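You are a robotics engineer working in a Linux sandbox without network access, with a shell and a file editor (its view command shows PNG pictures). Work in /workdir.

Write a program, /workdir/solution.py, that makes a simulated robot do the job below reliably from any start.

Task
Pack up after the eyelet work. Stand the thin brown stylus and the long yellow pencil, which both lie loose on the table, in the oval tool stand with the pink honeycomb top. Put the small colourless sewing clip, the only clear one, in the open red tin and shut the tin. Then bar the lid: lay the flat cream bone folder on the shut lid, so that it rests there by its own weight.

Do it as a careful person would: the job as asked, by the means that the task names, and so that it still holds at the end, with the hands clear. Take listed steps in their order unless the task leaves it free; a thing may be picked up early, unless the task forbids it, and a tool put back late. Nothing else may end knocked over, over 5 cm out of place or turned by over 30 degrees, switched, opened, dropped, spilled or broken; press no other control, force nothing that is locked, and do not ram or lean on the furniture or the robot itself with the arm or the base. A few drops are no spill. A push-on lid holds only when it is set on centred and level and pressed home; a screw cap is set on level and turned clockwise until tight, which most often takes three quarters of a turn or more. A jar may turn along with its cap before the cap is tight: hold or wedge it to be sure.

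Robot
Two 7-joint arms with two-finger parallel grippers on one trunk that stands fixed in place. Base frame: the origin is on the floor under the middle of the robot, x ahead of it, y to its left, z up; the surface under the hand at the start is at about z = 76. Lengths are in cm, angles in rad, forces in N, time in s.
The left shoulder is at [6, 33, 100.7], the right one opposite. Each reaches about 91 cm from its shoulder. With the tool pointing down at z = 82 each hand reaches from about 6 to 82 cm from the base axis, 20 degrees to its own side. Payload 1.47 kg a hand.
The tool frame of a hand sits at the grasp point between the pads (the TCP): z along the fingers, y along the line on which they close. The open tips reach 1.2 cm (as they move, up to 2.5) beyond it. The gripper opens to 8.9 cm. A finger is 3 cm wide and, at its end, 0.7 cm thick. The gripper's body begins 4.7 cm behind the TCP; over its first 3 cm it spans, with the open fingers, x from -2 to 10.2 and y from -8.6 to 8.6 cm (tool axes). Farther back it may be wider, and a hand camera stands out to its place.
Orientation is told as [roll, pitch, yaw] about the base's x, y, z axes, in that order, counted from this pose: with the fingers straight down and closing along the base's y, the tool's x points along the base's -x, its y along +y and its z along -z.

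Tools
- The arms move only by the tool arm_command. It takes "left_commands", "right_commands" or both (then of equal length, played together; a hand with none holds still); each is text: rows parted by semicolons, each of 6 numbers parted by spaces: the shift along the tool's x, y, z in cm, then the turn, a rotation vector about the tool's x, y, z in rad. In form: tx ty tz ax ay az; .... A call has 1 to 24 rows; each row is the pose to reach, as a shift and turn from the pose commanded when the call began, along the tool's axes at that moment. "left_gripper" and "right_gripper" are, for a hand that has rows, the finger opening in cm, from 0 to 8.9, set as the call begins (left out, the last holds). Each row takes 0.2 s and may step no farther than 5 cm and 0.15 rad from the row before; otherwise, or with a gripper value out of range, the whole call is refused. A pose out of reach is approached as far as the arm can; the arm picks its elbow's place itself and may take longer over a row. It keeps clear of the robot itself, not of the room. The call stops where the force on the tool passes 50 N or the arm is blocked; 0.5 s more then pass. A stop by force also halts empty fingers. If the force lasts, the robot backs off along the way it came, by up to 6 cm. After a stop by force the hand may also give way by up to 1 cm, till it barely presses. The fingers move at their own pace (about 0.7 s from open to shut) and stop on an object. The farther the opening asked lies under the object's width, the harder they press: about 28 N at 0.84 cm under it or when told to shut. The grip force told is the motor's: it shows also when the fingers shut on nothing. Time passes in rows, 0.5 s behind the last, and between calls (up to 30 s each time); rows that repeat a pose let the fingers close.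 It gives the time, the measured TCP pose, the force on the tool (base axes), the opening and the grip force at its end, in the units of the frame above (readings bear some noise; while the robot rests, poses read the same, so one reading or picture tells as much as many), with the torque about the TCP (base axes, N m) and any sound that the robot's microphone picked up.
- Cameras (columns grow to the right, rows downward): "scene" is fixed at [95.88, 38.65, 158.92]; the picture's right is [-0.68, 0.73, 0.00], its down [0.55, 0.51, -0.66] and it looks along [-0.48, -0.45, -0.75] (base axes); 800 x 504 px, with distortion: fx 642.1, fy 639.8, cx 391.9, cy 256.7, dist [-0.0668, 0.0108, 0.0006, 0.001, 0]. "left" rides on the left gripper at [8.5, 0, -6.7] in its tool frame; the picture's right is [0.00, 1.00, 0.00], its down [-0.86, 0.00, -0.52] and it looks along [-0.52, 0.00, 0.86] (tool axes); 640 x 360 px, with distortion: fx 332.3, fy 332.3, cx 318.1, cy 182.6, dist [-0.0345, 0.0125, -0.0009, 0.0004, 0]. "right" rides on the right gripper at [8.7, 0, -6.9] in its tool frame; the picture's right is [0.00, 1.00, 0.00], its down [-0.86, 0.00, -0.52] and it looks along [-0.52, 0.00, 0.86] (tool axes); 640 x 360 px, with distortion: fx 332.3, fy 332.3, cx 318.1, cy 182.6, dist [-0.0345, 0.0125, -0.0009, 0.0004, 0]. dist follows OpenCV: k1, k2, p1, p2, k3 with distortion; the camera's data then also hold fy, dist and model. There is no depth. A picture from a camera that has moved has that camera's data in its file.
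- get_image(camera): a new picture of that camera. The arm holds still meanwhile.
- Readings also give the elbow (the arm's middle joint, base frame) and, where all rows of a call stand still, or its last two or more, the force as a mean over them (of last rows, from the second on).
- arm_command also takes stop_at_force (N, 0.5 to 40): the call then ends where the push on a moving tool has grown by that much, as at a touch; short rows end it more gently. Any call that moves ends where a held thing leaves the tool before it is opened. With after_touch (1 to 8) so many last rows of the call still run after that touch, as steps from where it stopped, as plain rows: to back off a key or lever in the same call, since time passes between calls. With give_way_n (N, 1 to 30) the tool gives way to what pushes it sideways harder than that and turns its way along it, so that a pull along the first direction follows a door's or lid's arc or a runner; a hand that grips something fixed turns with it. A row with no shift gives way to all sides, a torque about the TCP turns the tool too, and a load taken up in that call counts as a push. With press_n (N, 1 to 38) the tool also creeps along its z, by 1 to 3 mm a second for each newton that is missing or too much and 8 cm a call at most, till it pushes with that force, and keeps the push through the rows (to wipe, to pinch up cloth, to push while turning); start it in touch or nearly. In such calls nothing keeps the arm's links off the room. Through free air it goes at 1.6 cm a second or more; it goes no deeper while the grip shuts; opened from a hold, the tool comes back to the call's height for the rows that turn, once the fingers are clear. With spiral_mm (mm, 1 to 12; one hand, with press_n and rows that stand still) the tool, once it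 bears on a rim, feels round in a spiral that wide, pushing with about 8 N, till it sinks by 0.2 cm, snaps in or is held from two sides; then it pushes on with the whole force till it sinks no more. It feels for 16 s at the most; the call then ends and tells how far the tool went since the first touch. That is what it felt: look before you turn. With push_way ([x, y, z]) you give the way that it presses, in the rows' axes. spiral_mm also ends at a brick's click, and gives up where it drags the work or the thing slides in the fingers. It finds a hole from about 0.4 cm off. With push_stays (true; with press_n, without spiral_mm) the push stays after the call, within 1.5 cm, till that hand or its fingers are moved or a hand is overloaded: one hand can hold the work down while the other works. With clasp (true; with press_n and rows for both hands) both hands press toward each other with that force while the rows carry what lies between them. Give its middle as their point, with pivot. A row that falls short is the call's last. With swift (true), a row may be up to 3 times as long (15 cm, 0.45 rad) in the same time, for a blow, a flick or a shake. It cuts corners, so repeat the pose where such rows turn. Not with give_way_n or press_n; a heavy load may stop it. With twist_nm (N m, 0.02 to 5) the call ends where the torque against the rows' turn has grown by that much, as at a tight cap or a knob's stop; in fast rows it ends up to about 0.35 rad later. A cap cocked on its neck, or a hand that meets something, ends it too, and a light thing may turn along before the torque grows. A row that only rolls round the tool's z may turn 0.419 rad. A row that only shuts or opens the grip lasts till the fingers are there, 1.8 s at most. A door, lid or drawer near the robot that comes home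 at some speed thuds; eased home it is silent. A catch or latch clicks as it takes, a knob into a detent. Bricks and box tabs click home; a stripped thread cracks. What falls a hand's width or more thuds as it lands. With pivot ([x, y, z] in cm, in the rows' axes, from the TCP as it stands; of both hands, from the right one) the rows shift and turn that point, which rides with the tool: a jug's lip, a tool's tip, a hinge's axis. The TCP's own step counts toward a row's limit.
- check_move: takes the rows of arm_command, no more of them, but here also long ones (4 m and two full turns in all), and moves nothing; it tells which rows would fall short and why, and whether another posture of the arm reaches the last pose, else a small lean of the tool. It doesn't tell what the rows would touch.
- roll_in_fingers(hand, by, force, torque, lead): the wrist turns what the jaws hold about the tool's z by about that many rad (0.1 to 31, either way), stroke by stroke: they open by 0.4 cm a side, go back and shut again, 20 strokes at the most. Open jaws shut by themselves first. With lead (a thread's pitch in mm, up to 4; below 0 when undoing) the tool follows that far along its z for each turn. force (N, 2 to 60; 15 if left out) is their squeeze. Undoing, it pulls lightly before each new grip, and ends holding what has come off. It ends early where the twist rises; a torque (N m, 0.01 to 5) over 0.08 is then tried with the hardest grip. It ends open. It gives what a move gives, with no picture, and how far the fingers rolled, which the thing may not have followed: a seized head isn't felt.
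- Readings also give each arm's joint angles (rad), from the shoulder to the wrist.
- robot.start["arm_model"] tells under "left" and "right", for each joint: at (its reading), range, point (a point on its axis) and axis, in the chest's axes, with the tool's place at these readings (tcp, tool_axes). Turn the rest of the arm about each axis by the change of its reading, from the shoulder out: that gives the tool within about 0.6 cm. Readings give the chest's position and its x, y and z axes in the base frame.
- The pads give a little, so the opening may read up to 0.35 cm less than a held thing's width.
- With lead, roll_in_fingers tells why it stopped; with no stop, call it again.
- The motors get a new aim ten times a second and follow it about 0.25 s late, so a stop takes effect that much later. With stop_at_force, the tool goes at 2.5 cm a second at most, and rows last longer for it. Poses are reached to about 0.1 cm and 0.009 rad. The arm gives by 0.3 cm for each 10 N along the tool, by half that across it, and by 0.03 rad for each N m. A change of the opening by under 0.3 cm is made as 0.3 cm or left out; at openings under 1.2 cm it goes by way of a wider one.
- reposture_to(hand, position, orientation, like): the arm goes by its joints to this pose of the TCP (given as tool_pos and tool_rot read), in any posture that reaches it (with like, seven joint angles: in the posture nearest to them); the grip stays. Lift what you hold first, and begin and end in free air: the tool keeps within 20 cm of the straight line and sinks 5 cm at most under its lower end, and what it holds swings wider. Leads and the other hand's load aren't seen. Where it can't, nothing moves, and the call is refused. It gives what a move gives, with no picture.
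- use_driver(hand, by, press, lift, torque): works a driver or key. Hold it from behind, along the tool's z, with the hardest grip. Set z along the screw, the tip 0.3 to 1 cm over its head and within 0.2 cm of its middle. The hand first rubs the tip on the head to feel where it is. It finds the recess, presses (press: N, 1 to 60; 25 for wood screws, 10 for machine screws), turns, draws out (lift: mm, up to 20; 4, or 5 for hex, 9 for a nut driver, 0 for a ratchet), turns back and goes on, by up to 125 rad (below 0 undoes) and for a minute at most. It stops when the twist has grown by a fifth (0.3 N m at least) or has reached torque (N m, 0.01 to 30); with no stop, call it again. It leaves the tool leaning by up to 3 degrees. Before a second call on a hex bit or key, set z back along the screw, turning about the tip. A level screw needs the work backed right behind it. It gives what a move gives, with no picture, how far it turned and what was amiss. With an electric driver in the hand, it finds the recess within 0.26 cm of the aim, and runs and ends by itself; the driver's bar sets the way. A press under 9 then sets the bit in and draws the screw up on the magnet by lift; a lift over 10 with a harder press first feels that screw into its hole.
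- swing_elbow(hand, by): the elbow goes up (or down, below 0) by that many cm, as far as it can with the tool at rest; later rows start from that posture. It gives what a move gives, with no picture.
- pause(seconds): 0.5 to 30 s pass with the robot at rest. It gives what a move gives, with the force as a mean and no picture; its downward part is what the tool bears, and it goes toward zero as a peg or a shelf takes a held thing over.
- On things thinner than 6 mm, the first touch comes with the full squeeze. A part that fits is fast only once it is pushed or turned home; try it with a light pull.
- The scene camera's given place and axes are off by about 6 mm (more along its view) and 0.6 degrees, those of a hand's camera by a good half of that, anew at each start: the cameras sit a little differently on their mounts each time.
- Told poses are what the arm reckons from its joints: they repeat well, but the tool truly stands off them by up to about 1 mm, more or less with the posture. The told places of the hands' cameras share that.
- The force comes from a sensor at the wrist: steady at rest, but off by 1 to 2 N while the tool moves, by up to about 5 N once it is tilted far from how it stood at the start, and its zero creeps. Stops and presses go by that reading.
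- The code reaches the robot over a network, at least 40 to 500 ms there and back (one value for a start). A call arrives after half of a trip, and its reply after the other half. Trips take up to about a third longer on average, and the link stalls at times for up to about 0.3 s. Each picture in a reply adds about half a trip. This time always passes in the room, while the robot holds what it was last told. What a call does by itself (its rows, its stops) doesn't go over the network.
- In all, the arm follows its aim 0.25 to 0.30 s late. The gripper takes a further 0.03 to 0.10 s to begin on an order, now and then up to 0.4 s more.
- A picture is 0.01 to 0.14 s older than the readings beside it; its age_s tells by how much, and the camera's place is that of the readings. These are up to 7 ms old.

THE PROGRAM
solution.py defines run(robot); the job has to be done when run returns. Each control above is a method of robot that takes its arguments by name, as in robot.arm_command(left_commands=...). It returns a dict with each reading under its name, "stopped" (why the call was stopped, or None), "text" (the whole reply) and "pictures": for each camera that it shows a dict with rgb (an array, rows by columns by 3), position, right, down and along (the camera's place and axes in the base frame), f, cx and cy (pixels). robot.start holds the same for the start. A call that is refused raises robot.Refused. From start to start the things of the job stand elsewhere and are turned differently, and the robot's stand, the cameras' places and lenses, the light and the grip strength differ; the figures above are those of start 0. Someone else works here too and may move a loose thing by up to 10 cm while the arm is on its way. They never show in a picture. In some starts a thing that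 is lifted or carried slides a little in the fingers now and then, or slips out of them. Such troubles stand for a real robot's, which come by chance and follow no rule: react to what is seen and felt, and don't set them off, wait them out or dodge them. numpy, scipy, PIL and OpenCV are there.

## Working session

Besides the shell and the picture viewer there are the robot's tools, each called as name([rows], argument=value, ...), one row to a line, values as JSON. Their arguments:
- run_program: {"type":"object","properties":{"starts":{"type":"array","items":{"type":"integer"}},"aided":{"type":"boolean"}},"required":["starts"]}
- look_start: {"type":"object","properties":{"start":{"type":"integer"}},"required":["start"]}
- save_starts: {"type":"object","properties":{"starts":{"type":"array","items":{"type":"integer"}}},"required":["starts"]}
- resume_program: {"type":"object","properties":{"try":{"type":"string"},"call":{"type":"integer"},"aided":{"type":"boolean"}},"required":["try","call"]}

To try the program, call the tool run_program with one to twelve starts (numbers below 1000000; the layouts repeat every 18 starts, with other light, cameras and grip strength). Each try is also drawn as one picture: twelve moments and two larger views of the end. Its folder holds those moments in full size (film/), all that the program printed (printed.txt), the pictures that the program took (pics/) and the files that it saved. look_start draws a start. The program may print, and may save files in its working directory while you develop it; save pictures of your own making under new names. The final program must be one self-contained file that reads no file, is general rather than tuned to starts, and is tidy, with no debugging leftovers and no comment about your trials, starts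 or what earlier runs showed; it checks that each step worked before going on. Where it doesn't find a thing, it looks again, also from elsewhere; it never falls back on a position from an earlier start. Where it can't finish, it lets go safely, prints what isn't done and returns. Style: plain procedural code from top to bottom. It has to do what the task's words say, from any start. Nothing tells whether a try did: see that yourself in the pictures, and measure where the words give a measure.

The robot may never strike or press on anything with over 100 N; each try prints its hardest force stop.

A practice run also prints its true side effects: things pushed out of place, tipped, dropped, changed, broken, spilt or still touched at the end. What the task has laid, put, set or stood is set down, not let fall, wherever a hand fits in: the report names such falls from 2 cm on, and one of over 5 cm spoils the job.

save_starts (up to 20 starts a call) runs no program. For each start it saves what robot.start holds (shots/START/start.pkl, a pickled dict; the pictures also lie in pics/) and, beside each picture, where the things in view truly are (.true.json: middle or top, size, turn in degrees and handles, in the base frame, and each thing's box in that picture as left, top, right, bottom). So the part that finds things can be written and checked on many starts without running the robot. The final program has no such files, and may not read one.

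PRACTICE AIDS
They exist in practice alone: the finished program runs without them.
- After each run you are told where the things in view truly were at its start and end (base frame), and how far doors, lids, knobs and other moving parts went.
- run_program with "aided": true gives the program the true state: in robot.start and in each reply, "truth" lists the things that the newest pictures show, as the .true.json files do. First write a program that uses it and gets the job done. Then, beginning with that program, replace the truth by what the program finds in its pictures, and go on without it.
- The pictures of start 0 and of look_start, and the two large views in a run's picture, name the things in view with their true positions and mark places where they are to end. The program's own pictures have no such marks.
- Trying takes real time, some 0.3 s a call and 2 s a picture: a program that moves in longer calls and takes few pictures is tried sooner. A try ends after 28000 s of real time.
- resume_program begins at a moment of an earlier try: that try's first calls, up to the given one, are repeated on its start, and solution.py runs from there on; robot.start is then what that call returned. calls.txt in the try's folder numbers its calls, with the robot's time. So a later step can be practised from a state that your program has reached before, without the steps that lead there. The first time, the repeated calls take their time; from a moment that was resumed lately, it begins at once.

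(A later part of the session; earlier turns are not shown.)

```bash
cd /workdir && cat src/c_motion.py
```

```text
# ---------------------------------------------------------------- poses and room

def bearing(hand, point):
    return np.arctan2(point[1] - SHOULDER[hand][1], point[0] - SHOULDER[hand][0])


def nearer_hand(point):
    return "left" if point[1] > 0 else "right"


def hand_axes(pose):
    c, s = heading(pose[3])
    return Rotation.from_rotvec([pose[5], -pose[4], 0]).as_matrix() @ np.array([[c, s, 0], [s, -c, 0], [0, 0, -1]])


def pose_of(hand):
    """The hand's measured pose; the joints tell how far the wrist is wound."""
    tcp, joints = job.now[hand + "_tool_pos"], job.now[hand + "_joint angles"]
    axes = Rotation.from_euler("xyz", job.now[hand + "_tool_rot"]).as_matrix() * [-1, 1, -1]
    lean = axes[:2, 2] / np.sinc(np.arccos(min(-axes[2, 2], 1)) / np.pi)
    x = Rotation.from_rotvec([-lean[1], lean[0], 0]).apply(axes[:, 0])
    wound = bearing(hand, tcp) + SIDE[hand] * (joints[4] + joints[6])
    return np.r_[tcp, wound + wrap(np.arctan2(x[1], x[0]) - wound), lean]


def in_base(pose, points):
    return pose[:3] + np.asarray(points) @ hand_axes(pose).T


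def in_tool(pose, points):
    return (points - pose[:3]) @ hand_axes(pose)


def pose_with(point, carried, turn):
    """The pose with this spin and lean that brings a point carried by the tool to a point of the room."""
    return np.r_[point - in_base(np.r_[0, 0, 0, turn], carried), turn]


def pinch_pose(hand, place, grip, floor):
    """The pose in which the fingers stand on the floor astride a thing; grip is (how far along it, turn, tilt)."""
    along, turn, tilt = grip
    spot = on_thing(place, along, 0, floor)
    spin = bearing(hand, spot) + wrap(place[2] + turn - bearing(hand, spot))
    return pose_with(spot, [-FINGER_HALF * np.sign(tilt), 0, FINGER_END], np.r_[spin, tilt * heading(spin)])


def strain(hand, pose):
    """By how many cm a pose lies outside what the arm does with ease."""
    fingers = hand_axes(pose)[:, 2]
    wrist = pose[:3] - 24.7 * fingers - SHOULDER[hand]
    reach = np.hypot(wrist @ fingers, np.linalg.norm(np.cross(wrist, fingers)) - 7.6)
    return np.maximum([reach - 62, 22 - reach, 18 - wrist[0], 20 * (abs(pose[3] - bearing(hand, pose)) - 2.6)], 0).sum()


def hand_points(opening):
    """Points over the fingers, the gripper's body with its camera, and the wrist, in the tool's axes."""
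    half = opening / 2
    slices = [(FINGER_END, -1.5, 1.5, half + 0.7), (0.8, -1.5, 1.5, half + 1.4), (-1.0, -1.5, 1.5, half + 2.2),
              (-3.0, -1.5, 1.5, half + 3.2), (-4.7, -2, 10.2, half + 4.2), (-8, -4.5, 11, 7), (-14, -6, 7, 6), (-22, -7, 7, 7)]
    return np.array([(x, y, z) for z, back, front, side in slices
                     for x in np.linspace(back, front, int((front - back) / 1.4) + 2)
                     for y in np.linspace(-side, side, int(side / 0.7) + 2)])


def cells(points):
    index = np.clip(np.round((points[..., :2] - AREA[0]) / CELL).astype(int), 0, np.array(job.bare.shape) - 1)
    return index[..., 0], index[..., 1]


def note_bare(bare):
    """Adds to the map of bare table; the rest is clutter, but for what lies before the table's front edge."""
    job.bare |= bare
    before_edge = ~np.maximum.accumulate(job.bare, 0) & job.bare.any(0)
    job.from_clutter = ndimage.distance_transform_edt(job.bare | before_edge, CELL)


def top_at(points, margin, clutter=True, but=None):
    """The height of whatever may be within margin of these points."""
    top = np.where(clutter & (job.from_clutter[cells(points)] < margin), CLUTTER_TOP, TABLE)
    for name, place in job.places.items():
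        a, b = in_thing(place, points)
        for along, length, width, height in BOXES[name] * (name != but):
            top = np.maximum(top, TABLE + height * (outline(a - along, b, length, width, 0) < margin))
    for foot, end in job.standing.values():
        for point in np.linspace(foot, end, 6):
            top = np.maximum(top, (point[2] + 1.5) * (np.linalg.norm(points[..., :2] - point[:2], axis=-1) < margin + 0.6))
    return top


def lack(pose, points, margin, **what):
    """By how much the hand would have to rise for these points of it to clear everything."""
    points = in_base(pose, points)
    return (top_at(points, margin, **what) - points[:, 2]).max()


# ---------------------------------------------------------------- moving

def command(hand, rows, opening=None, guard=None):
    """Plays the rows. True if they ended at a touch that was guarded for."""
    order = {hand + "_commands": "; ".join(" ".join(f"{value:.4f}" for value in row) for row in rows),
             hand + "_gripper": opening, "stop_at_force": guard}
    try:
        reply = job.robot.arm_command(**{key: value for key, value in order.items() if value is not None})
    except job.robot.Refused as refusal:
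        raise Trouble(f"a move was refused: {refusal}")
    job.now.update(reply)
    stopped = reply["stopped"] or ""
    if job.load and ("left the tool" in stopped or reply[hand + "_width"] < 0.3):
        name, job.load = job.load.name, None
        job.places[name] = np.append(pose_of(hand)[:2], 0)
        raise Trouble(f"the {name} slipped out of the fingers")
    if stopped and guard is None:
        raise Trouble(stopped)
    return bool(stopped)


def set_opening(hand, opening):
    command(hand, [np.zeros(6)], opening)


def move(hand, *goals, opening=None, guard=None, step=3.0):
    """Takes the hand straight through the goals. True if a guarded move ended at a touch."""
    path = [pose_of(hand)]
    for goal in goals:
        change = goal - path[-1]
        count = int(max(np.linalg.norm(change[:3]) / step, (abs(change[3]) + np.linalg.norm(change[4:])) / 0.12)) + 1
        path += list(np.linspace(path[-1], goal, count + 1)[1:])
    for first in range(1, len(path), 22):
        here, poses = pose_of(hand), path[first:first + 22]
        turns = Rotation.from_matrix([hand_axes(here).T @ hand_axes(pose) for pose in poses]).as_rotvec()
        if command(hand, np.hstack([in_tool(here, np.array(poses)[:, :3]), turns]), opening, guard):
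            return True
        short = np.abs(pose_of(hand) - poses[-1])
        if short[:3].max() > 1.2 or short[3:].max() > 0.12:
            raise Trouble(f"the {hand} arm fell short")
    return False


def travel(hand, goal, opening=None):
    """Takes the hand to the goal over or round what is in the way; a load is kept low. The other hand makes room first."""
    if job.busy not in (None, hand):
        park(job.busy)
    job.busy = hand
    start = pose_of(hand)
    points = hand_points(max(job.now[hand + "_width"], opening or 0))
    if job.load:
        points = np.vstack([points, job.load.points])
    aside = np.r_[heading(np.arctan2(goal[0] - start[0], start[1] - goal[1])), 0, 0, 0, 0]
    routes = []
    for detour in (0, -5, 5, -9, 9) if job.load else (0,):
        via = (start + goal) / 2 + detour * aside
        poses = np.vstack([np.linspace(start, via, 14), np.linspace(via, goal, 14)])
        height = max(pose[2] + lack(pose, points, 1.5 if job.load else 8) for pose in poses) + (1.5 if job.load else 2.5)
        routes.append((height + 0.15 * abs(detour) + strain(hand, via), height, via))
    _, height, via = min(routes, key=lambda route: route[0])
    start_high, via_high, goal_high = (pose + UP * max(height - pose[2], 0) for pose in (start, via, goal))
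    if start_high[2] > start[2]:
        move(hand, start_high, step=1.5 if job.load else 3.0)
    move(hand, via_high, goal_high, opening=opening, step=2.5 if job.load else 3.5)
    if goal_high[2] > goal[2] and move(hand, goal, guard=6):
        raise Trouble("the hand met something on its way down")


def park(hand):
    travel(hand, np.array([35, 38 * SIDE[hand], 100, 0, 0, 0.0]), OPEN)
    job.busy = None


def lower(hand, pose, beyond, guard):
    """Lowers the hand to the pose and beyond, until it touches; how far above the pose that is."""
    if pose_of(hand)[2] < pose[2] + 1.5 or not move(hand, pose + UP, guard=guard + 2):
        move(hand, pose - UP * beyond, guard=guard, step=0.25)
    return pose_of(hand)[2] - pose[2]


def pinch(hand, name, pose):
    """Sets the fingers down astride a thing, shuts them on it and lifts it a little."""
    place, (_, length, width, _) = job.places[name], BOXES[name][0]
    travel(hand, pose + UP * 4, width + GAP)
    if lower(hand, pose, 0.7, 2) > 0.5:
        raise Trouble(f"a finger met something above the {name}")
    set_opening(hand, 0)
    if abs(job.now[hand + "_width"] - width) > 0.45:
        set_opening(hand, width + GAP)
        raise Trouble(f"the fingers didn't get the {name}")
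    here = pose_of(hand)
    points = on_thing(place, np.linspace(-length / 2, length / 2, 12), 0, TABLE + here[2] - pose[2])
    job.load = SimpleNamespace(name=name, place=job.places.pop(name), pose=here, points=in_tool(here, points) * [1, 0, 1])
    move(hand, here + UP * 1.5, step=0.5)


def let_go(hand, place=None, gap=GAP):
    load, job.load = job.load, None
    if place is not None:
        job.places[load.name] = place
    set_opening(hand, job.now[hand + "_width"] + gap)


def put_back():
    """Sets down what the hand still holds: where it was taken from or, failing that, right below."""
    hand, load = job.busy, job.load
    for pose in (load.pose, np.r_[pose_of(hand)[:2], load.pose[2], pose_of(hand)[3:]]) if load else ():
        try:
            if pose is load.pose:
                travel(hand, pose + UP * 3)
            lower(hand, pose, 0.5, 3)
            let_go(hand, load.place + np.append(pose[:2] - load.pose[:2], 0))
        except Trouble as trouble:
            print(f"While putting the {load.name} back: {trouble}")
        if not job.load:
            return


def plan(name, grips, floor, targets, target_floor):
    """The hand, grip and target with which a thing is taken and set down with the least strain and crowding."""
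    points = hand_points(BOXES[name][0][2] + GAP)

    def cost(hand, place, grip, floor):
        pose = pinch_pose(hand, place, grip, floor)
        crowding = sum(max(lack(pose, points, margin, clutter=False, but=name) - 0.05, 0) for margin in (0.2, 1.2))
        return (3 * strain(hand, pose) + strain(hand, pose + UP * 15) + 3 * crowding
                + 0.03 * distance(pose, SHOULDER[hand]) + 0.3 * abs(pose[3] - bearing(hand, pose)))

    takes = [(cost(hand, job.places[name], (along, turn, tilt), floor) + extra + 3 * abs(tilt), hand, (along, turn, tilt))
             for hand in SIDE for along, extra in grips for turn in (0, np.pi) for tilt in (0, 0.15, 0.3, 0.45, 0.6)]
    return min(((taking + cost(hand, target, grip, target_floor), hand, grip, target)
                for taking, hand, grip in sorted(takes)[:40] for target in targets), key=lambda option: option[0])[1:]


# ---------------------------------------------------------------- looking

def take_in(hand, raw):
    """Makes a picture ready for use, and learns from it about the camera and the table."""
    pose, opening = pose_of(hand), job.now[hand + "_width"]
    shot = (raw, pose[:3], hand_axes(pose), opening)
    if opening > OPEN - 0.1 and len(job.shots[hand]) < 8:
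        job.shots[hand].append(shot)
        job.offset[hand] = camera_offset(job.shots[hand])
    pic = prepare(raw, job.table_colour[hand], job.offset[hand], *shot[1:])
    if not job.load and pic["along"][2] < -0.8:
        note_bare(bare_table(pic))
    return pic


def picture(hand):
    return take_in(hand, job.robot.get_image(camera=hand)["pictures"][hand])


def look(hand, target, nearest, turn=0.0):
    """A picture of a spot of the table, from as near as there is room."""
    way = bearing(hand, target)
    tilt = np.interp(distance(target, SHOULDER[hand]), [28, 55, 80], [0, 0.45, 0.8])
    for far in np.arange(nearest, 46, 2.0):
        pose = pose_with(np.append(target[:2], TABLE), CAMERA + far * VIEW, np.r_[way + turn, tilt * heading(way)])
        if lack(pose, hand_points(OPEN), 2.5) < -1:
            break
    travel(hand, pose, OPEN)
    return picture(hand)


def sighting(pic, name, around):
    """Where a picture from afar shows something much like the thing, with the score; or None."""
    place, score = match(pic, name, around, 22)
    inside = np.all((AREA[0] + 5 < place[:2]) & (place[:2] < AREA[1] - 5))
    return (score, place) if inside and score > 0.65 * LOOKS[name][4] else None


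def guesses(name):
    """Places at which the thing may be: where it was last, then whatever new looks turn up, near there and all round."""
    last = [job.places[name]] if name in job.places else []
    yield from last
    for turn in (0, 0.9):
        for spot in last + sorted(SEARCH, key=lambda spot: distance(spot, last[0]) if last else 0):
            seen = sighting(look(nearer_hand(spot), spot, 36, turn), name, spot)
            if seen:
                yield seen[1]


def find(name, hand=None):
    """The thing's place from a close look, and that picture."""
    for count, guess in enumerate(guesses(name)):
        for _ in range(3):
            easy = hand and distance(guess, SHOULDER[hand]) < 78
            pic = look(hand if easy else nearer_hand(guess), guess, LOOKS[name][5], (0, -0.8, 0.8)[count % 3])
            place = recognise(pic, name, guess, 11)
            if place is None:
                break
            note_place(name, place)
            if distance(place, guess) < 2.5:
                return place, pic
            guess = place
    raise Trouble(f"the {name} wasn't found")


def note_place(name, place):
    """Remembers a thing's place; what stands in the stand goes with it, and the ground under a thing is no clutter."""
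    if name == "stand" and job.standing:
        job.standing = {rod: on_thing(place, *in_thing(job.places[name], ends), ends[:, 2]) for rod, ends in job.standing.items()}
    job.places[name] = place
    a, b = in_thing(place, np.moveaxis(np.indices(job.bare.shape), 0, -1) * CELL + AREA[0])
    for along, length, width, height in BOXES[name] * (name != "folder"):
        note_bare(outline(a - along, b, length, width, 0) < 1.2 + 0.3 * height)


def survey():
    """A first, rough look over the table."""
    pics = [(look(nearer_hand(spot), spot, 38), spot) for spot in SEARCH[:3]]
    for name in ("stand", "open tin", "stylus", "pencil", "clip", "folder"):
        seen = [found for found in (sighting(pic, name, spot) for pic, spot in pics) if found]
        if seen:
            note_place(name, max(seen, key=lambda found: found[0])[1])
```

```bash
cd /workdir && cat src/d_steps.py; cat dev/hooks.py dev/lib.py dev/build.sh dev/show.py
```

```text
# ---------------------------------------------------------------- the stylus and the pencil
# A rod is laid so that the hand can take it at a slant, with its point ahead of the fingers.
# Half a turn of the wrist then sets it upright, with the point in the camera's view.

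def laying_place(hand, name):
    """A place on roomy bare table, between the rod and the stand, at which the hand can take the rod at a slant."""
    rod, stand = job.places[name], job.places["stand"]
    spots = np.moveaxis(np.indices(job.bare.shape), 0, -1) * CELL + AREA[0]
    room = ndimage.distance_transform_edt(job.bare & (top_at(spots, 0.5, clutter=False, but=name) <= TABLE), CELL)
    points, options = hand_points(2.4), []
    for spot in stand[:2] + np.stack(grid(24, 24, 2), -1).reshape(-1, 2):
        place = np.append(spot, bearing(hand, spot) - 0.93 * SIDE[hand])
        free = room[cells(on_thing(place, np.linspace(-7.5, 7.5, 11), 0, 0))].min()
        if free > 1.5:
            pose = slant_pose(hand, name, place)
            options.append((3 * strain(hand, pose) + 3 * max(lack(pose, points, 1.2, but=name) - 0.05, 0)
                            + 0.2 * (distance(place, stand) + distance(place, rod)) - 2 * min(free, 6.5), tuple(place)))
    if not options:
        raise Trouble(f"there is no room to lay the {name}")
    return np.array(min(options)[1])


def slant_pose(hand, name, place):
    return pinch_pose(hand, place, (RODS[name]["length"] / 2 - RODS[name]["grip"], 0, SLANT), TABLE)


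def lay_rod(name, place):
    hand, grip, _ = plan(name, [(along, abs(along)) for along in (0, -1.5, 1.5, -3, 3)], TABLE, [place], TABLE)
    pinch(hand, name, pinch_pose(hand, job.places[name], grip, TABLE))
    pose = pinch_pose(hand, place, grip, TABLE)
    travel(hand, pose + UP * 2)
    if lower(hand, pose, 0.7, 3) > 1.5:
        raise Trouble(f"something is in the way of the {name}")
    let_go(hand, place)


def rod_line(pose, tip, held):
    tip, held = in_base(pose, [tip, held])
    return tip, (tip - held) / np.linalg.norm(tip - held)


def gauge_rod(hand, name, tip, held, turn, spot):
    """Touches the table with the upright rod and looks at it. Gives the line of sight to the end of its body and that
    end's height, both for the hand's pose at the touch."""
    pose = pose_with(np.append(spot[:2], TABLE), tip, turn)
    travel(hand, pose + UP * 2.5)
    if abs(lower(hand, pose, 2.5, 1.5)) > 2.3:
        raise Trouble(f"the {name} has shifted too far in the fingers")
    pose, pic = pose_of(hand), picture(hand)
    point, way = rod_line(pose, tip, held)
    pixel = held_rod_end(pic, name, np.append(point[:2], TABLE), way)
    if pixel is None:
        raise Trouble(f"the held {name} doesn't show as it should")
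    return pose, pic, pixel


def rod_tip(name, held, pose, pic, pixel, sag=0.0):
    """The rod's point in the tool's axes, from its gauging; sag is how much lower the camera is than thought."""
    rod = RODS[name]
    end = at_height(dict(pic, position=pic["position"] - [0, 0, sag]), pixel, TABLE + rod["cone"])
    end = in_tool(pose, end + np.append(pic["along"][:2], 0) / np.linalg.norm(pic["along"][:2]) * rod["width"] / 2) * [1, 0, 1]
    return end + rod["cone"] * (end - held) / np.linalg.norm(end - held)


def raise_rod(hand, name, tip, held, turn, spot):
    """Gauges the held rod, and tilts the hand until the rod is upright. Gives the hand's spin and lean, and the gauging."""
    for _ in range(3):
        gauging = gauge_rod(hand, name, tip, held, turn, spot)
        tip = rod_tip(name, held, *gauging)
        job.load.points = np.linspace(tip, tip + (held - tip) * RODS[name]["length"] / RODS[name]["grip"], 12)
        tilt = np.linalg.norm(turn[1:])
        off = np.arcsin(rod_line(gauging[0], tip, held)[1][:2] @ turn[1:] / tilt)
        if abs(off) < 0.06:
            return turn, gauging
        if abs(tilt - off - SLANT) > 0.35:
            break
        turn = turn * [1, 1 - off / tilt, 1 - off / tilt]
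    raise Trouble(f"the {name} has turned too far in the fingers")


def free_hole(turn):
    """The hole that is farthest from a rod that stands already or, for the first rod, from the hand."""
    holes = on_thing(job.places["stand"], *np.transpose(HOLES), STAND_TOP)
    apart = [sum(distance(hole, end) for ends in job.standing.values() for end in ends) or hole[:2] @ turn[1:] for hole in holes]
    return HOLES[np.argmax(apart)]


def insert_rod(hand, name, held, turn, gauging):
    """Lowers the upright rod through a hole to the stand's floor. False if it has to be gauged anew first."""
    hole, tip = free_hole(turn), rod_tip(name, held, *gauging)
    ahead = np.append(turn[1:], 0) / np.linalg.norm(turn[1:])
    travel(hand, pose_with(on_thing(job.places["stand"], *hole, STAND_TOP + 1), tip, turn))
    for nudge in (0, -0.3, 0.3, -0.6, 0.6):
        pose, pic = pose_of(hand), picture(hand)
        pixel = held_rod_end(pic, name, *rod_line(pose, tip, held))
        if pixel is None or abs(pixel[1] - gauging[2][1]) > 2.5:
            return False
        stand, sag, fit = fit_lattice(pic, job.places["stand"])
        if fit < 0.65:
            raise Trouble("the stand isn't where it was")
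        stand = fit_lattice(dict(pic, position=pic["position"] - [0, 0, sag]), stand)[0]
        tip = rod_tip(name, held, *gauging, sag)
        seat = pose_with(on_thing(stand, *hole, STAND_FLOOR) + nudge * ahead, tip, turn)
        above = seat + UP * (STAND_TOP + 1 - STAND_FLOOR)
        move(hand, above - UP * 0.4)
        move(hand, seat - UP * 1.2, guard=2.5, step=0.25)
        if pose_of(hand)[2] - seat[2] < 0.9:
            job.standing[name] = on_thing(stand, *hole, np.array([STAND_TOP, STAND_FLOOR + RODS[name]["length"]]))
            return True
        move(hand, above, step=1.0)
    raise Trouble(f"the {name} didn't go into the stand")


def stand_rod(name):
    others = [place[1] for thing, place in job.places.items() if thing == "open tin"]
    hand = "left" if others and "stand" in job.places and others[0] < job.places["stand"][1] else "right"
    find("stand", hand)
    rod, _ = find(name, hand)
    spot = laying_place(hand, name)
    if distance(rod, spot) > 3 or abs(wrap(rod[2] - spot[2])) > 0.2:
        lay_rod(name, spot)
        rod, _ = find(name, hand)
        if distance(rod, spot) > 4 or abs(wrap(rod[2] - spot[2])) > 0.25:
            raise Trouble(f"the {name} isn't where it was laid")
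    pinch(hand, name, slant_pose(hand, name, rod))

    length, width, grip = (RODS[name][key] for key in ("length", "width", "grip"))
    tip, held = in_tool(job.load.pose, on_thing(rod, [length / 2, length / 2 - grip], 0, TABLE + width / 2)) * [1, 0, 1]
    turn = job.load.pose[3:] + [np.pi * SIDE[hand], 0, 0]
    for _ in range(4):
        turn, gauging = raise_rod(hand, name, tip, held, turn, rod)
        tip = rod_tip(name, held, *gauging)
        if insert_rod(hand, name, held, turn, gauging):
            let_go(hand)
            move(hand, pose_of(hand) + np.r_[-6 * turn[1:] / np.linalg.norm(turn[1:]), 2, 0, 0, 0], step=1.5)
            return
    raise Trouble(f"the {name} keeps shifting in the fingers")


def rod_stands(name):
    stand = job.places.get("stand")
    if stand is None:
        return False
    hand = job.busy or nearer_hand(stand)
    aside = np.append(stand[:2], bearing(hand, stand))
    pics = [look(hand, on_thing(aside, -7, across, 0), 38) for across in (-11, 11)]
    stand = next((place for place in (recognise(pic, "stand", stand, 11) for pic in pics) if place is not None), stand)
    note_place("stand", stand)
    foot, top, score = standing_rod(pics, name, stand)
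    job.standing.pop(name, None)
    if score > 0.4:
        job.standing[name] = np.array([foot, top])
        job.places.pop(name, None)
    return score > 0.4


# ---------------------------------------------------------------- the clip

def spot_in(tin, spot):
    return np.append(on_thing(tin, spot[0], spot[1], 0)[:2], tin[2] + spot[2])


def follow(hand, name):
    """The place of the tin as the loaded hand sees it from close above."""
    place = recognise(picture(hand), name, job.places[name], 11)
    if place is None:
        raise Trouble("the tin isn't where it was")
    note_place(name, place)
    return place


def put_clip():
    tin, pic = find("open tin")
    spot = free_spot(eyelets(pic, tin))
    job.empty_tin = (pic, tin)
    clip, _ = find("clip", job.busy)
    floor = TIN_RIM + 0.1
    hand, grip, target = plan("clip", [(0, 0)], TABLE, [spot_in(tin, spot + [0, 0, turn]) for turn in (0, np.pi)], floor)
    spot[2] = target[2] - tin[2]
    pinch(hand, "clip", pinch_pose(hand, clip, grip, TABLE))
    for _ in range(3):
        travel(hand, pinch_pose(hand, spot_in(tin, spot), grip, floor) + UP * 7)
        before, tin = tin, follow(hand, "open tin")
        if distance(before, tin) < 1.5:
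            break
    if lower(hand, pinch_pose(hand, spot_in(tin, spot), grip, floor), 0, 2) > 0.5:
        raise Trouble("something is in the way over the tin")
    let_go(hand, gap=0.6)
    job.clip_spot = spot


def clip_in_tin():
    tin, pic = find("open tin", job.busy)
    return "clip" not in job.places


# ---------------------------------------------------------------- the lid

def lid_pose(hand, tin, angle, tilt, back=0.0):
    """The pose in which the shut fingers bear on the lid's back at this angle."""
    along = HINGE - 6.0 * np.cos(angle) + 0.7 * np.sin(angle) + 0.75 * min(1, angle / 0.8) + back
    height = TIN_RIM + 0.1 + 6.0 * np.sin(angle) + 0.7 * np.cos(angle)
    turn = np.pi / 2 * np.sign(wrap(bearing(hand, tin) - tin[2]))
    return pinch_pose(hand, tin, (along, turn, tilt), height)


def shut_tin():
    name = "shut tin" if "shut tin" in job.places else "open tin"
    before = job.places[name]
    tin, _ = find(name)
    tin[2] += np.pi * (name == "shut tin" and abs(wrap(tin[2] - before[2])) > np.pi / 2)
    hand = nearer_hand(tin)
    tilt = min((0, 0.15, 0.3, 0.45), key=lambda t: strain(hand, lid_pose(hand, tin, 0, t)))
    if name == "open tin":
        travel(hand, lid_pose(hand, tin, LID_OPEN, tilt, 2) + UP * 4, 0)
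        arc = [lid_pose(hand, tin, angle, tilt) for angle in np.linspace(LID_OPEN, 0.2, 12)]
        if move(hand, lid_pose(hand, tin, LID_OPEN, tilt, 2), *arc, guard=6, step=0.5):
            raise Trouble("the lid met something")
        job.places["shut tin"] = job.places.pop("open tin")
    else:
        travel(hand, lid_pose(hand, tin, 0.4, tilt), 0)
    home = lid_pose(hand, tin, 0, tilt) - UP * 0.65
    move(hand, home - UP * 0.8, guard=12, step=0.2)
    job.lid_home = "click" in job.now["text"] or abs(pose_of(hand)[2] - home[2]) < 0.12


def tin_is_shut():
    name = "shut tin" if "shut tin" in job.places else "open tin"
    last = job.places[name]
    pic = look(nearer_hand(last), last, LOOKS[name][5])
    for name in ("open tin", "shut tin"):
        place = recognise(pic, name, last, 11)
        if place is not None:
            place[2] += np.pi * (name == "shut tin" and abs(wrap(place[2] - last[2])) > np.pi / 2)
            job.places.pop("open tin", None), job.places.pop("shut tin", None)
            note_place(name, place)
            return name == "shut tin" and job.lid_home
    return False


# ---------------------------------------------------------------- the folder

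def folder_grips(pic, folder):
    """Spots along the folder, each with a cost for lying off its middle and for things beside it."""
    a, b = grid(1.5, 0.6, 0.1)
    grips = []
    for along in np.arange(-3.5, 3.6, 0.5):
        beside = [sample(pic["light"], project(pic, on_thing(folder, along + a, side * (1.8 + b), TABLE + 0.5))) for side in (-1, 1)]
        grips.append((along, 0.4 * abs(along) + 25 * ramp(np.array(beside), 0.3, 0.5).mean()))
    return sorted(grips, key=lambda grip: grip[1])[:3]


def lay_folder():
    tin = job.places["shut tin"]
    folder, pic = find("folder")
    targets = [np.append(tin[:2], tin[2] + turn) for turn in np.arange(0, 2 * np.pi, np.pi / 4)]
    hand, grip, target = plan("folder", folder_grips(pic, folder), TABLE + 0.2, targets, TIN_TOP)
    pinch(hand, "folder", pinch_pose(hand, folder, grip, TABLE + 0.2))
    for _ in range(3):
        travel(hand, pinch_pose(hand, np.append(tin[:2], target[2]), grip, TIN_TOP) + UP * 14)
        before, tin = tin, follow(hand, "shut tin")
        if distance(before, tin) < 1.5:
            break
    target = np.append(tin[:2], target[2])
    if lower(hand, pinch_pose(hand, target, grip, TIN_TOP), 0.6, 3) > 1.5:
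        raise Trouble("something is in the way over the lid")
    let_go(hand, target)


def folder_on_lid():
    last = job.places["shut tin"]
    pic = look(job.busy or nearer_hand(last), last, 26)
    tin = recognise(pic, "shut tin", last, 11)
    if tin is None:
        tin, pic = find("shut tin")
    note_place("shut tin", tin)
    folder = recognise(pic, "folder", tin, 4, TIN_TOP + 0.5)
    return folder is not None and tin_edge(*in_thing(tin, folder)) < -0.8


# ---------------------------------------------------------------- the job

def begin(robot):
    job.robot, job.now = robot, dict(robot.start)
    job.places, job.standing, job.load, job.busy, job.lid_home = {}, {}, None, None, False
    job.shots, job.offset, job.table_colour = {hand: [] for hand in SIDE}, {}, {}
    job.bare = np.zeros(np.round((AREA[1] - AREA[0]) / CELL).astype(int), bool)
    for hand in SIDE:
        raw = robot.start["pictures"][hand]
        job.table_colour[hand] = np.median(log_colours(raw["rgb"]).reshape(-1, 3), 0)
        take_in(hand, raw)


def tried(action, *names):
    """What the action gives; after a trouble, whatever is held is set down and None is given."""
    try:
        return action(*names)
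    except Trouble as trouble:
        print(f"Trouble: {trouble}")
        put_back()


def run(robot):
    steps = [("stand the stylus in the stand", stand_rod, rod_stands, ["stylus"]),
             ("stand the pencil in the stand", stand_rod, rod_stands, ["pencil"]),
             ("put the clip in the tin", put_clip, clip_in_tin, []),
             ("shut the tin", shut_tin, tin_is_shut, []),
             ("lay the folder on the lid", lay_folder, folder_on_lid, [])]
    begin(robot)
    tried(park, "right")
    tried(survey)
    while steps:
        words, action, check, names = steps[0]
        for _ in range(TRIES):
            tried(action, *names)
            if tried(check, *names):
                break
        else:
            break
        print(f"Done: {words}")
        steps.pop(0)
    if job.busy:
        tried(park, job.busy)
    for words, *_ in steps:
        print(f"Not done: {words}")


# ======== development hooks
import pickle as _pk, time as _tm, sys as _sys
np.set_printoptions(precision=2, suppress=True, linewidth=200)
_N = {'pic': 0, 't0': _tm.time()}
_TN = {'stylus': 'embossing stylus', 'pencil': 'pencil', 'clip': 'sewing clip', 'folder': 'bone folder', 'stand': 'tool stand', 'open tin': 'eyelet tin', 'shut tin': 'eyelet tin'}
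_T = {}
def _truth(r):
    for t in (r.get('truth') or []):
        _T[t['name']] = t
def _tt(name):
    t = _T.get(_TN.get(name, name))
    return t and (t['centre'], t.get('yaw'), t.get('tilt'))
def _who():
    f = _sys._getframe(2); o = []
    while f and f.f_code.co_name not in ('run', 'tried'):
        if not f.f_code.co_name.startswith(('<', '_', 'w')): o.append(f.f_code.co_name)
        f = f.f_back
    return '/'.join(o[::-1])
_command = command
def command(hand, rows, opening=None, guard=None):
    try:
        return _command(hand, rows, opening, guard)
    finally:
        r = job.now; _truth(r)
        extra = [l for l in r.get('text', '').split('\n') if l.startswith('heard') or 'out of reach' in l or 'short' in l]
        print('  %6.1f' % r['t'], _who(), hand[0], len(rows), pose_of(hand), 'w', r[hand + '_width'], 'F', r[hand + '_wrist_force'], 'J', np.array(r[hand + '_joint angles']), (r.get('stopped') or '')[:14], extra or '', _tt(job.load.name) if job.load and _T else '')
def picture(hand):
    r = job.robot.get_image(camera=hand); _truth(r)
    raw = r['pictures'][hand]; pic = take_in(hand, raw)
    _N['pic'] += 1; pose = pose_of(hand); name = 'p%02d_%s' % (_N['pic'], _who().replace('/', '-'))
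    _pk.dump(dict(raw=dict(raw, rgb=cv2.imencode('.png', raw['rgb'])[1]), hand=hand, pose=pose, opening=job.now[hand + '_width'], offset=job.offset[hand], colour=job.table_colour[hand], truth=r.get('truth'), places=dict(job.places), standing=dict(job.standing), bare=job.bare.copy(), load=job.load and dict(vars(job.load))), open(name + '.pkl', 'wb'))
    print('  PIC', name, 'offset', job.offset[hand], 'real %.0f' % (_tm.time() - _N['t0']))
    return pic
def _log(fn, show):
    def w(*a, **k):
        r = fn(*a, **k); print('    ', fn.__name__, show(a, r)); return r
    return w
match = _log(match, lambda a, r: (a[1], r[0], round(float(r[1]), 2)))
recognise = _log(recognise, lambda a, r: (a[1], r, _tt(a[1])))
fit_lattice = _log(fit_lattice, lambda a, r: (r[0], round(float(r[1]), 2), round(float(r[2]), 2)))
fit_rim = _log(fit_rim, lambda a, r: (r[0], round(float(r[1]), 2)))
held_rod_end = _log(held_rod_end, lambda a, r: (r, _tt(a[1])))
rod_tip = _log(rod_tip, lambda a, r: (r, in_base(a[2], r)))
standing_rod = _log(standing_rod, lambda a, r: (a[1], r, _tt(a[1])))
plan = _log(plan, lambda a, r: r)
laying_place = _log(laying_place, lambda a, r: r)
free_spot = _log(free_spot, lambda a, r: r)
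lower = _log(lower, lambda a, r: round(float(r), 2))
import sys; sys.path.insert(0,'dev')
from geo import load, rect
import json,pickle,time,glob
exec(''.join(open('src/'+f).read() for f in('a_head.py','b_vision.py','c_motion.py','d_steps.py')))
np.set_printoptions(precision=2,suppress=True,linewidth=170)
R0=np.diag([-1.,1,-1])
def shot(p,h,last=None):
    l=last or p['last']; return p,np.array(l[h+'_tool_pos']),Rotation.from_euler('xyz',l[h+'_tool_rot']).as_matrix()@R0,l[h+'_width']
def old(n,h,run='005_start0'):
    st=pickle.load(open('shots/0/start.pkl','rb'))
    p,tcp,ax,w=shot(load(f'runs/{run}/{n}.pkl'),h); job.now=p['last']
    return prepare(p,np.median(log_colours(st['pictures'][h]['rgb']).reshape(-1,3),0),{'right':np.array([0.5,-0.118,-0.59]),'left':np.array([0.716,-0.088,-0.92])}[h],tcp,ax,w)
def new(f):
    d=pickle.load(open(f,'rb')); raw=dict(d['raw'],rgb=cv2.imdecode(d['raw']['rgb'],1))
    pic=prepare(raw,d['colour'],d['offset'],d['pose'][:3],hand_axes(d['pose']),d['opening']); pic['d']=d
    pic['T']={t['name']:t for t in d['truth'] or []}
    return pic
#!/bin/sh
cd /workdir
cat src/a_head.py src/b_vision.py src/c_motion.py src/d_steps.py > final.py
if [ "$1" = final ]; then cp final.py solution.py; else cat final.py dev/hooks.py > solution.py; fi
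python -c "import ast;ast.parse(open('solution.py').read())" && wc -l final.py
# show.py out cols scale crop(x0,y0,x1,y1|-) files...
import sys,pickle,cv2,numpy as np
out,cols,scale,crop=sys.argv[1],int(sys.argv[2]),float(sys.argv[3]),sys.argv[4]
ims=[]
for f in sys.argv[5:]:
    im=cv2.imdecode(pickle.load(open(f,'rb'))['raw']['rgb'],1)[:,:,::-1]
    if crop!='-':
        x0,y0,x1,y1=map(int,crop.split(',')); im=im[y0:y1,x0:x1]
    im=cv2.resize(np.ascontiguousarray(im),None,fx=scale,fy=scale,interpolation=cv2.INTER_CUBIC if scale>1 else cv2.INTER_AREA)
    p=f.split('/'); cv2.putText(im,p[-2]+' '+p[-1][:22],(3,12),0,0.4,(0,255,255),1); ims.append(im)
while len(ims)%cols: ims.append(ims[0]*0)
cv2.imwrite(out,np.vstack([np.hstack(ims[i:i+cols]) for i in range(0,len(ims),cols)]))
```

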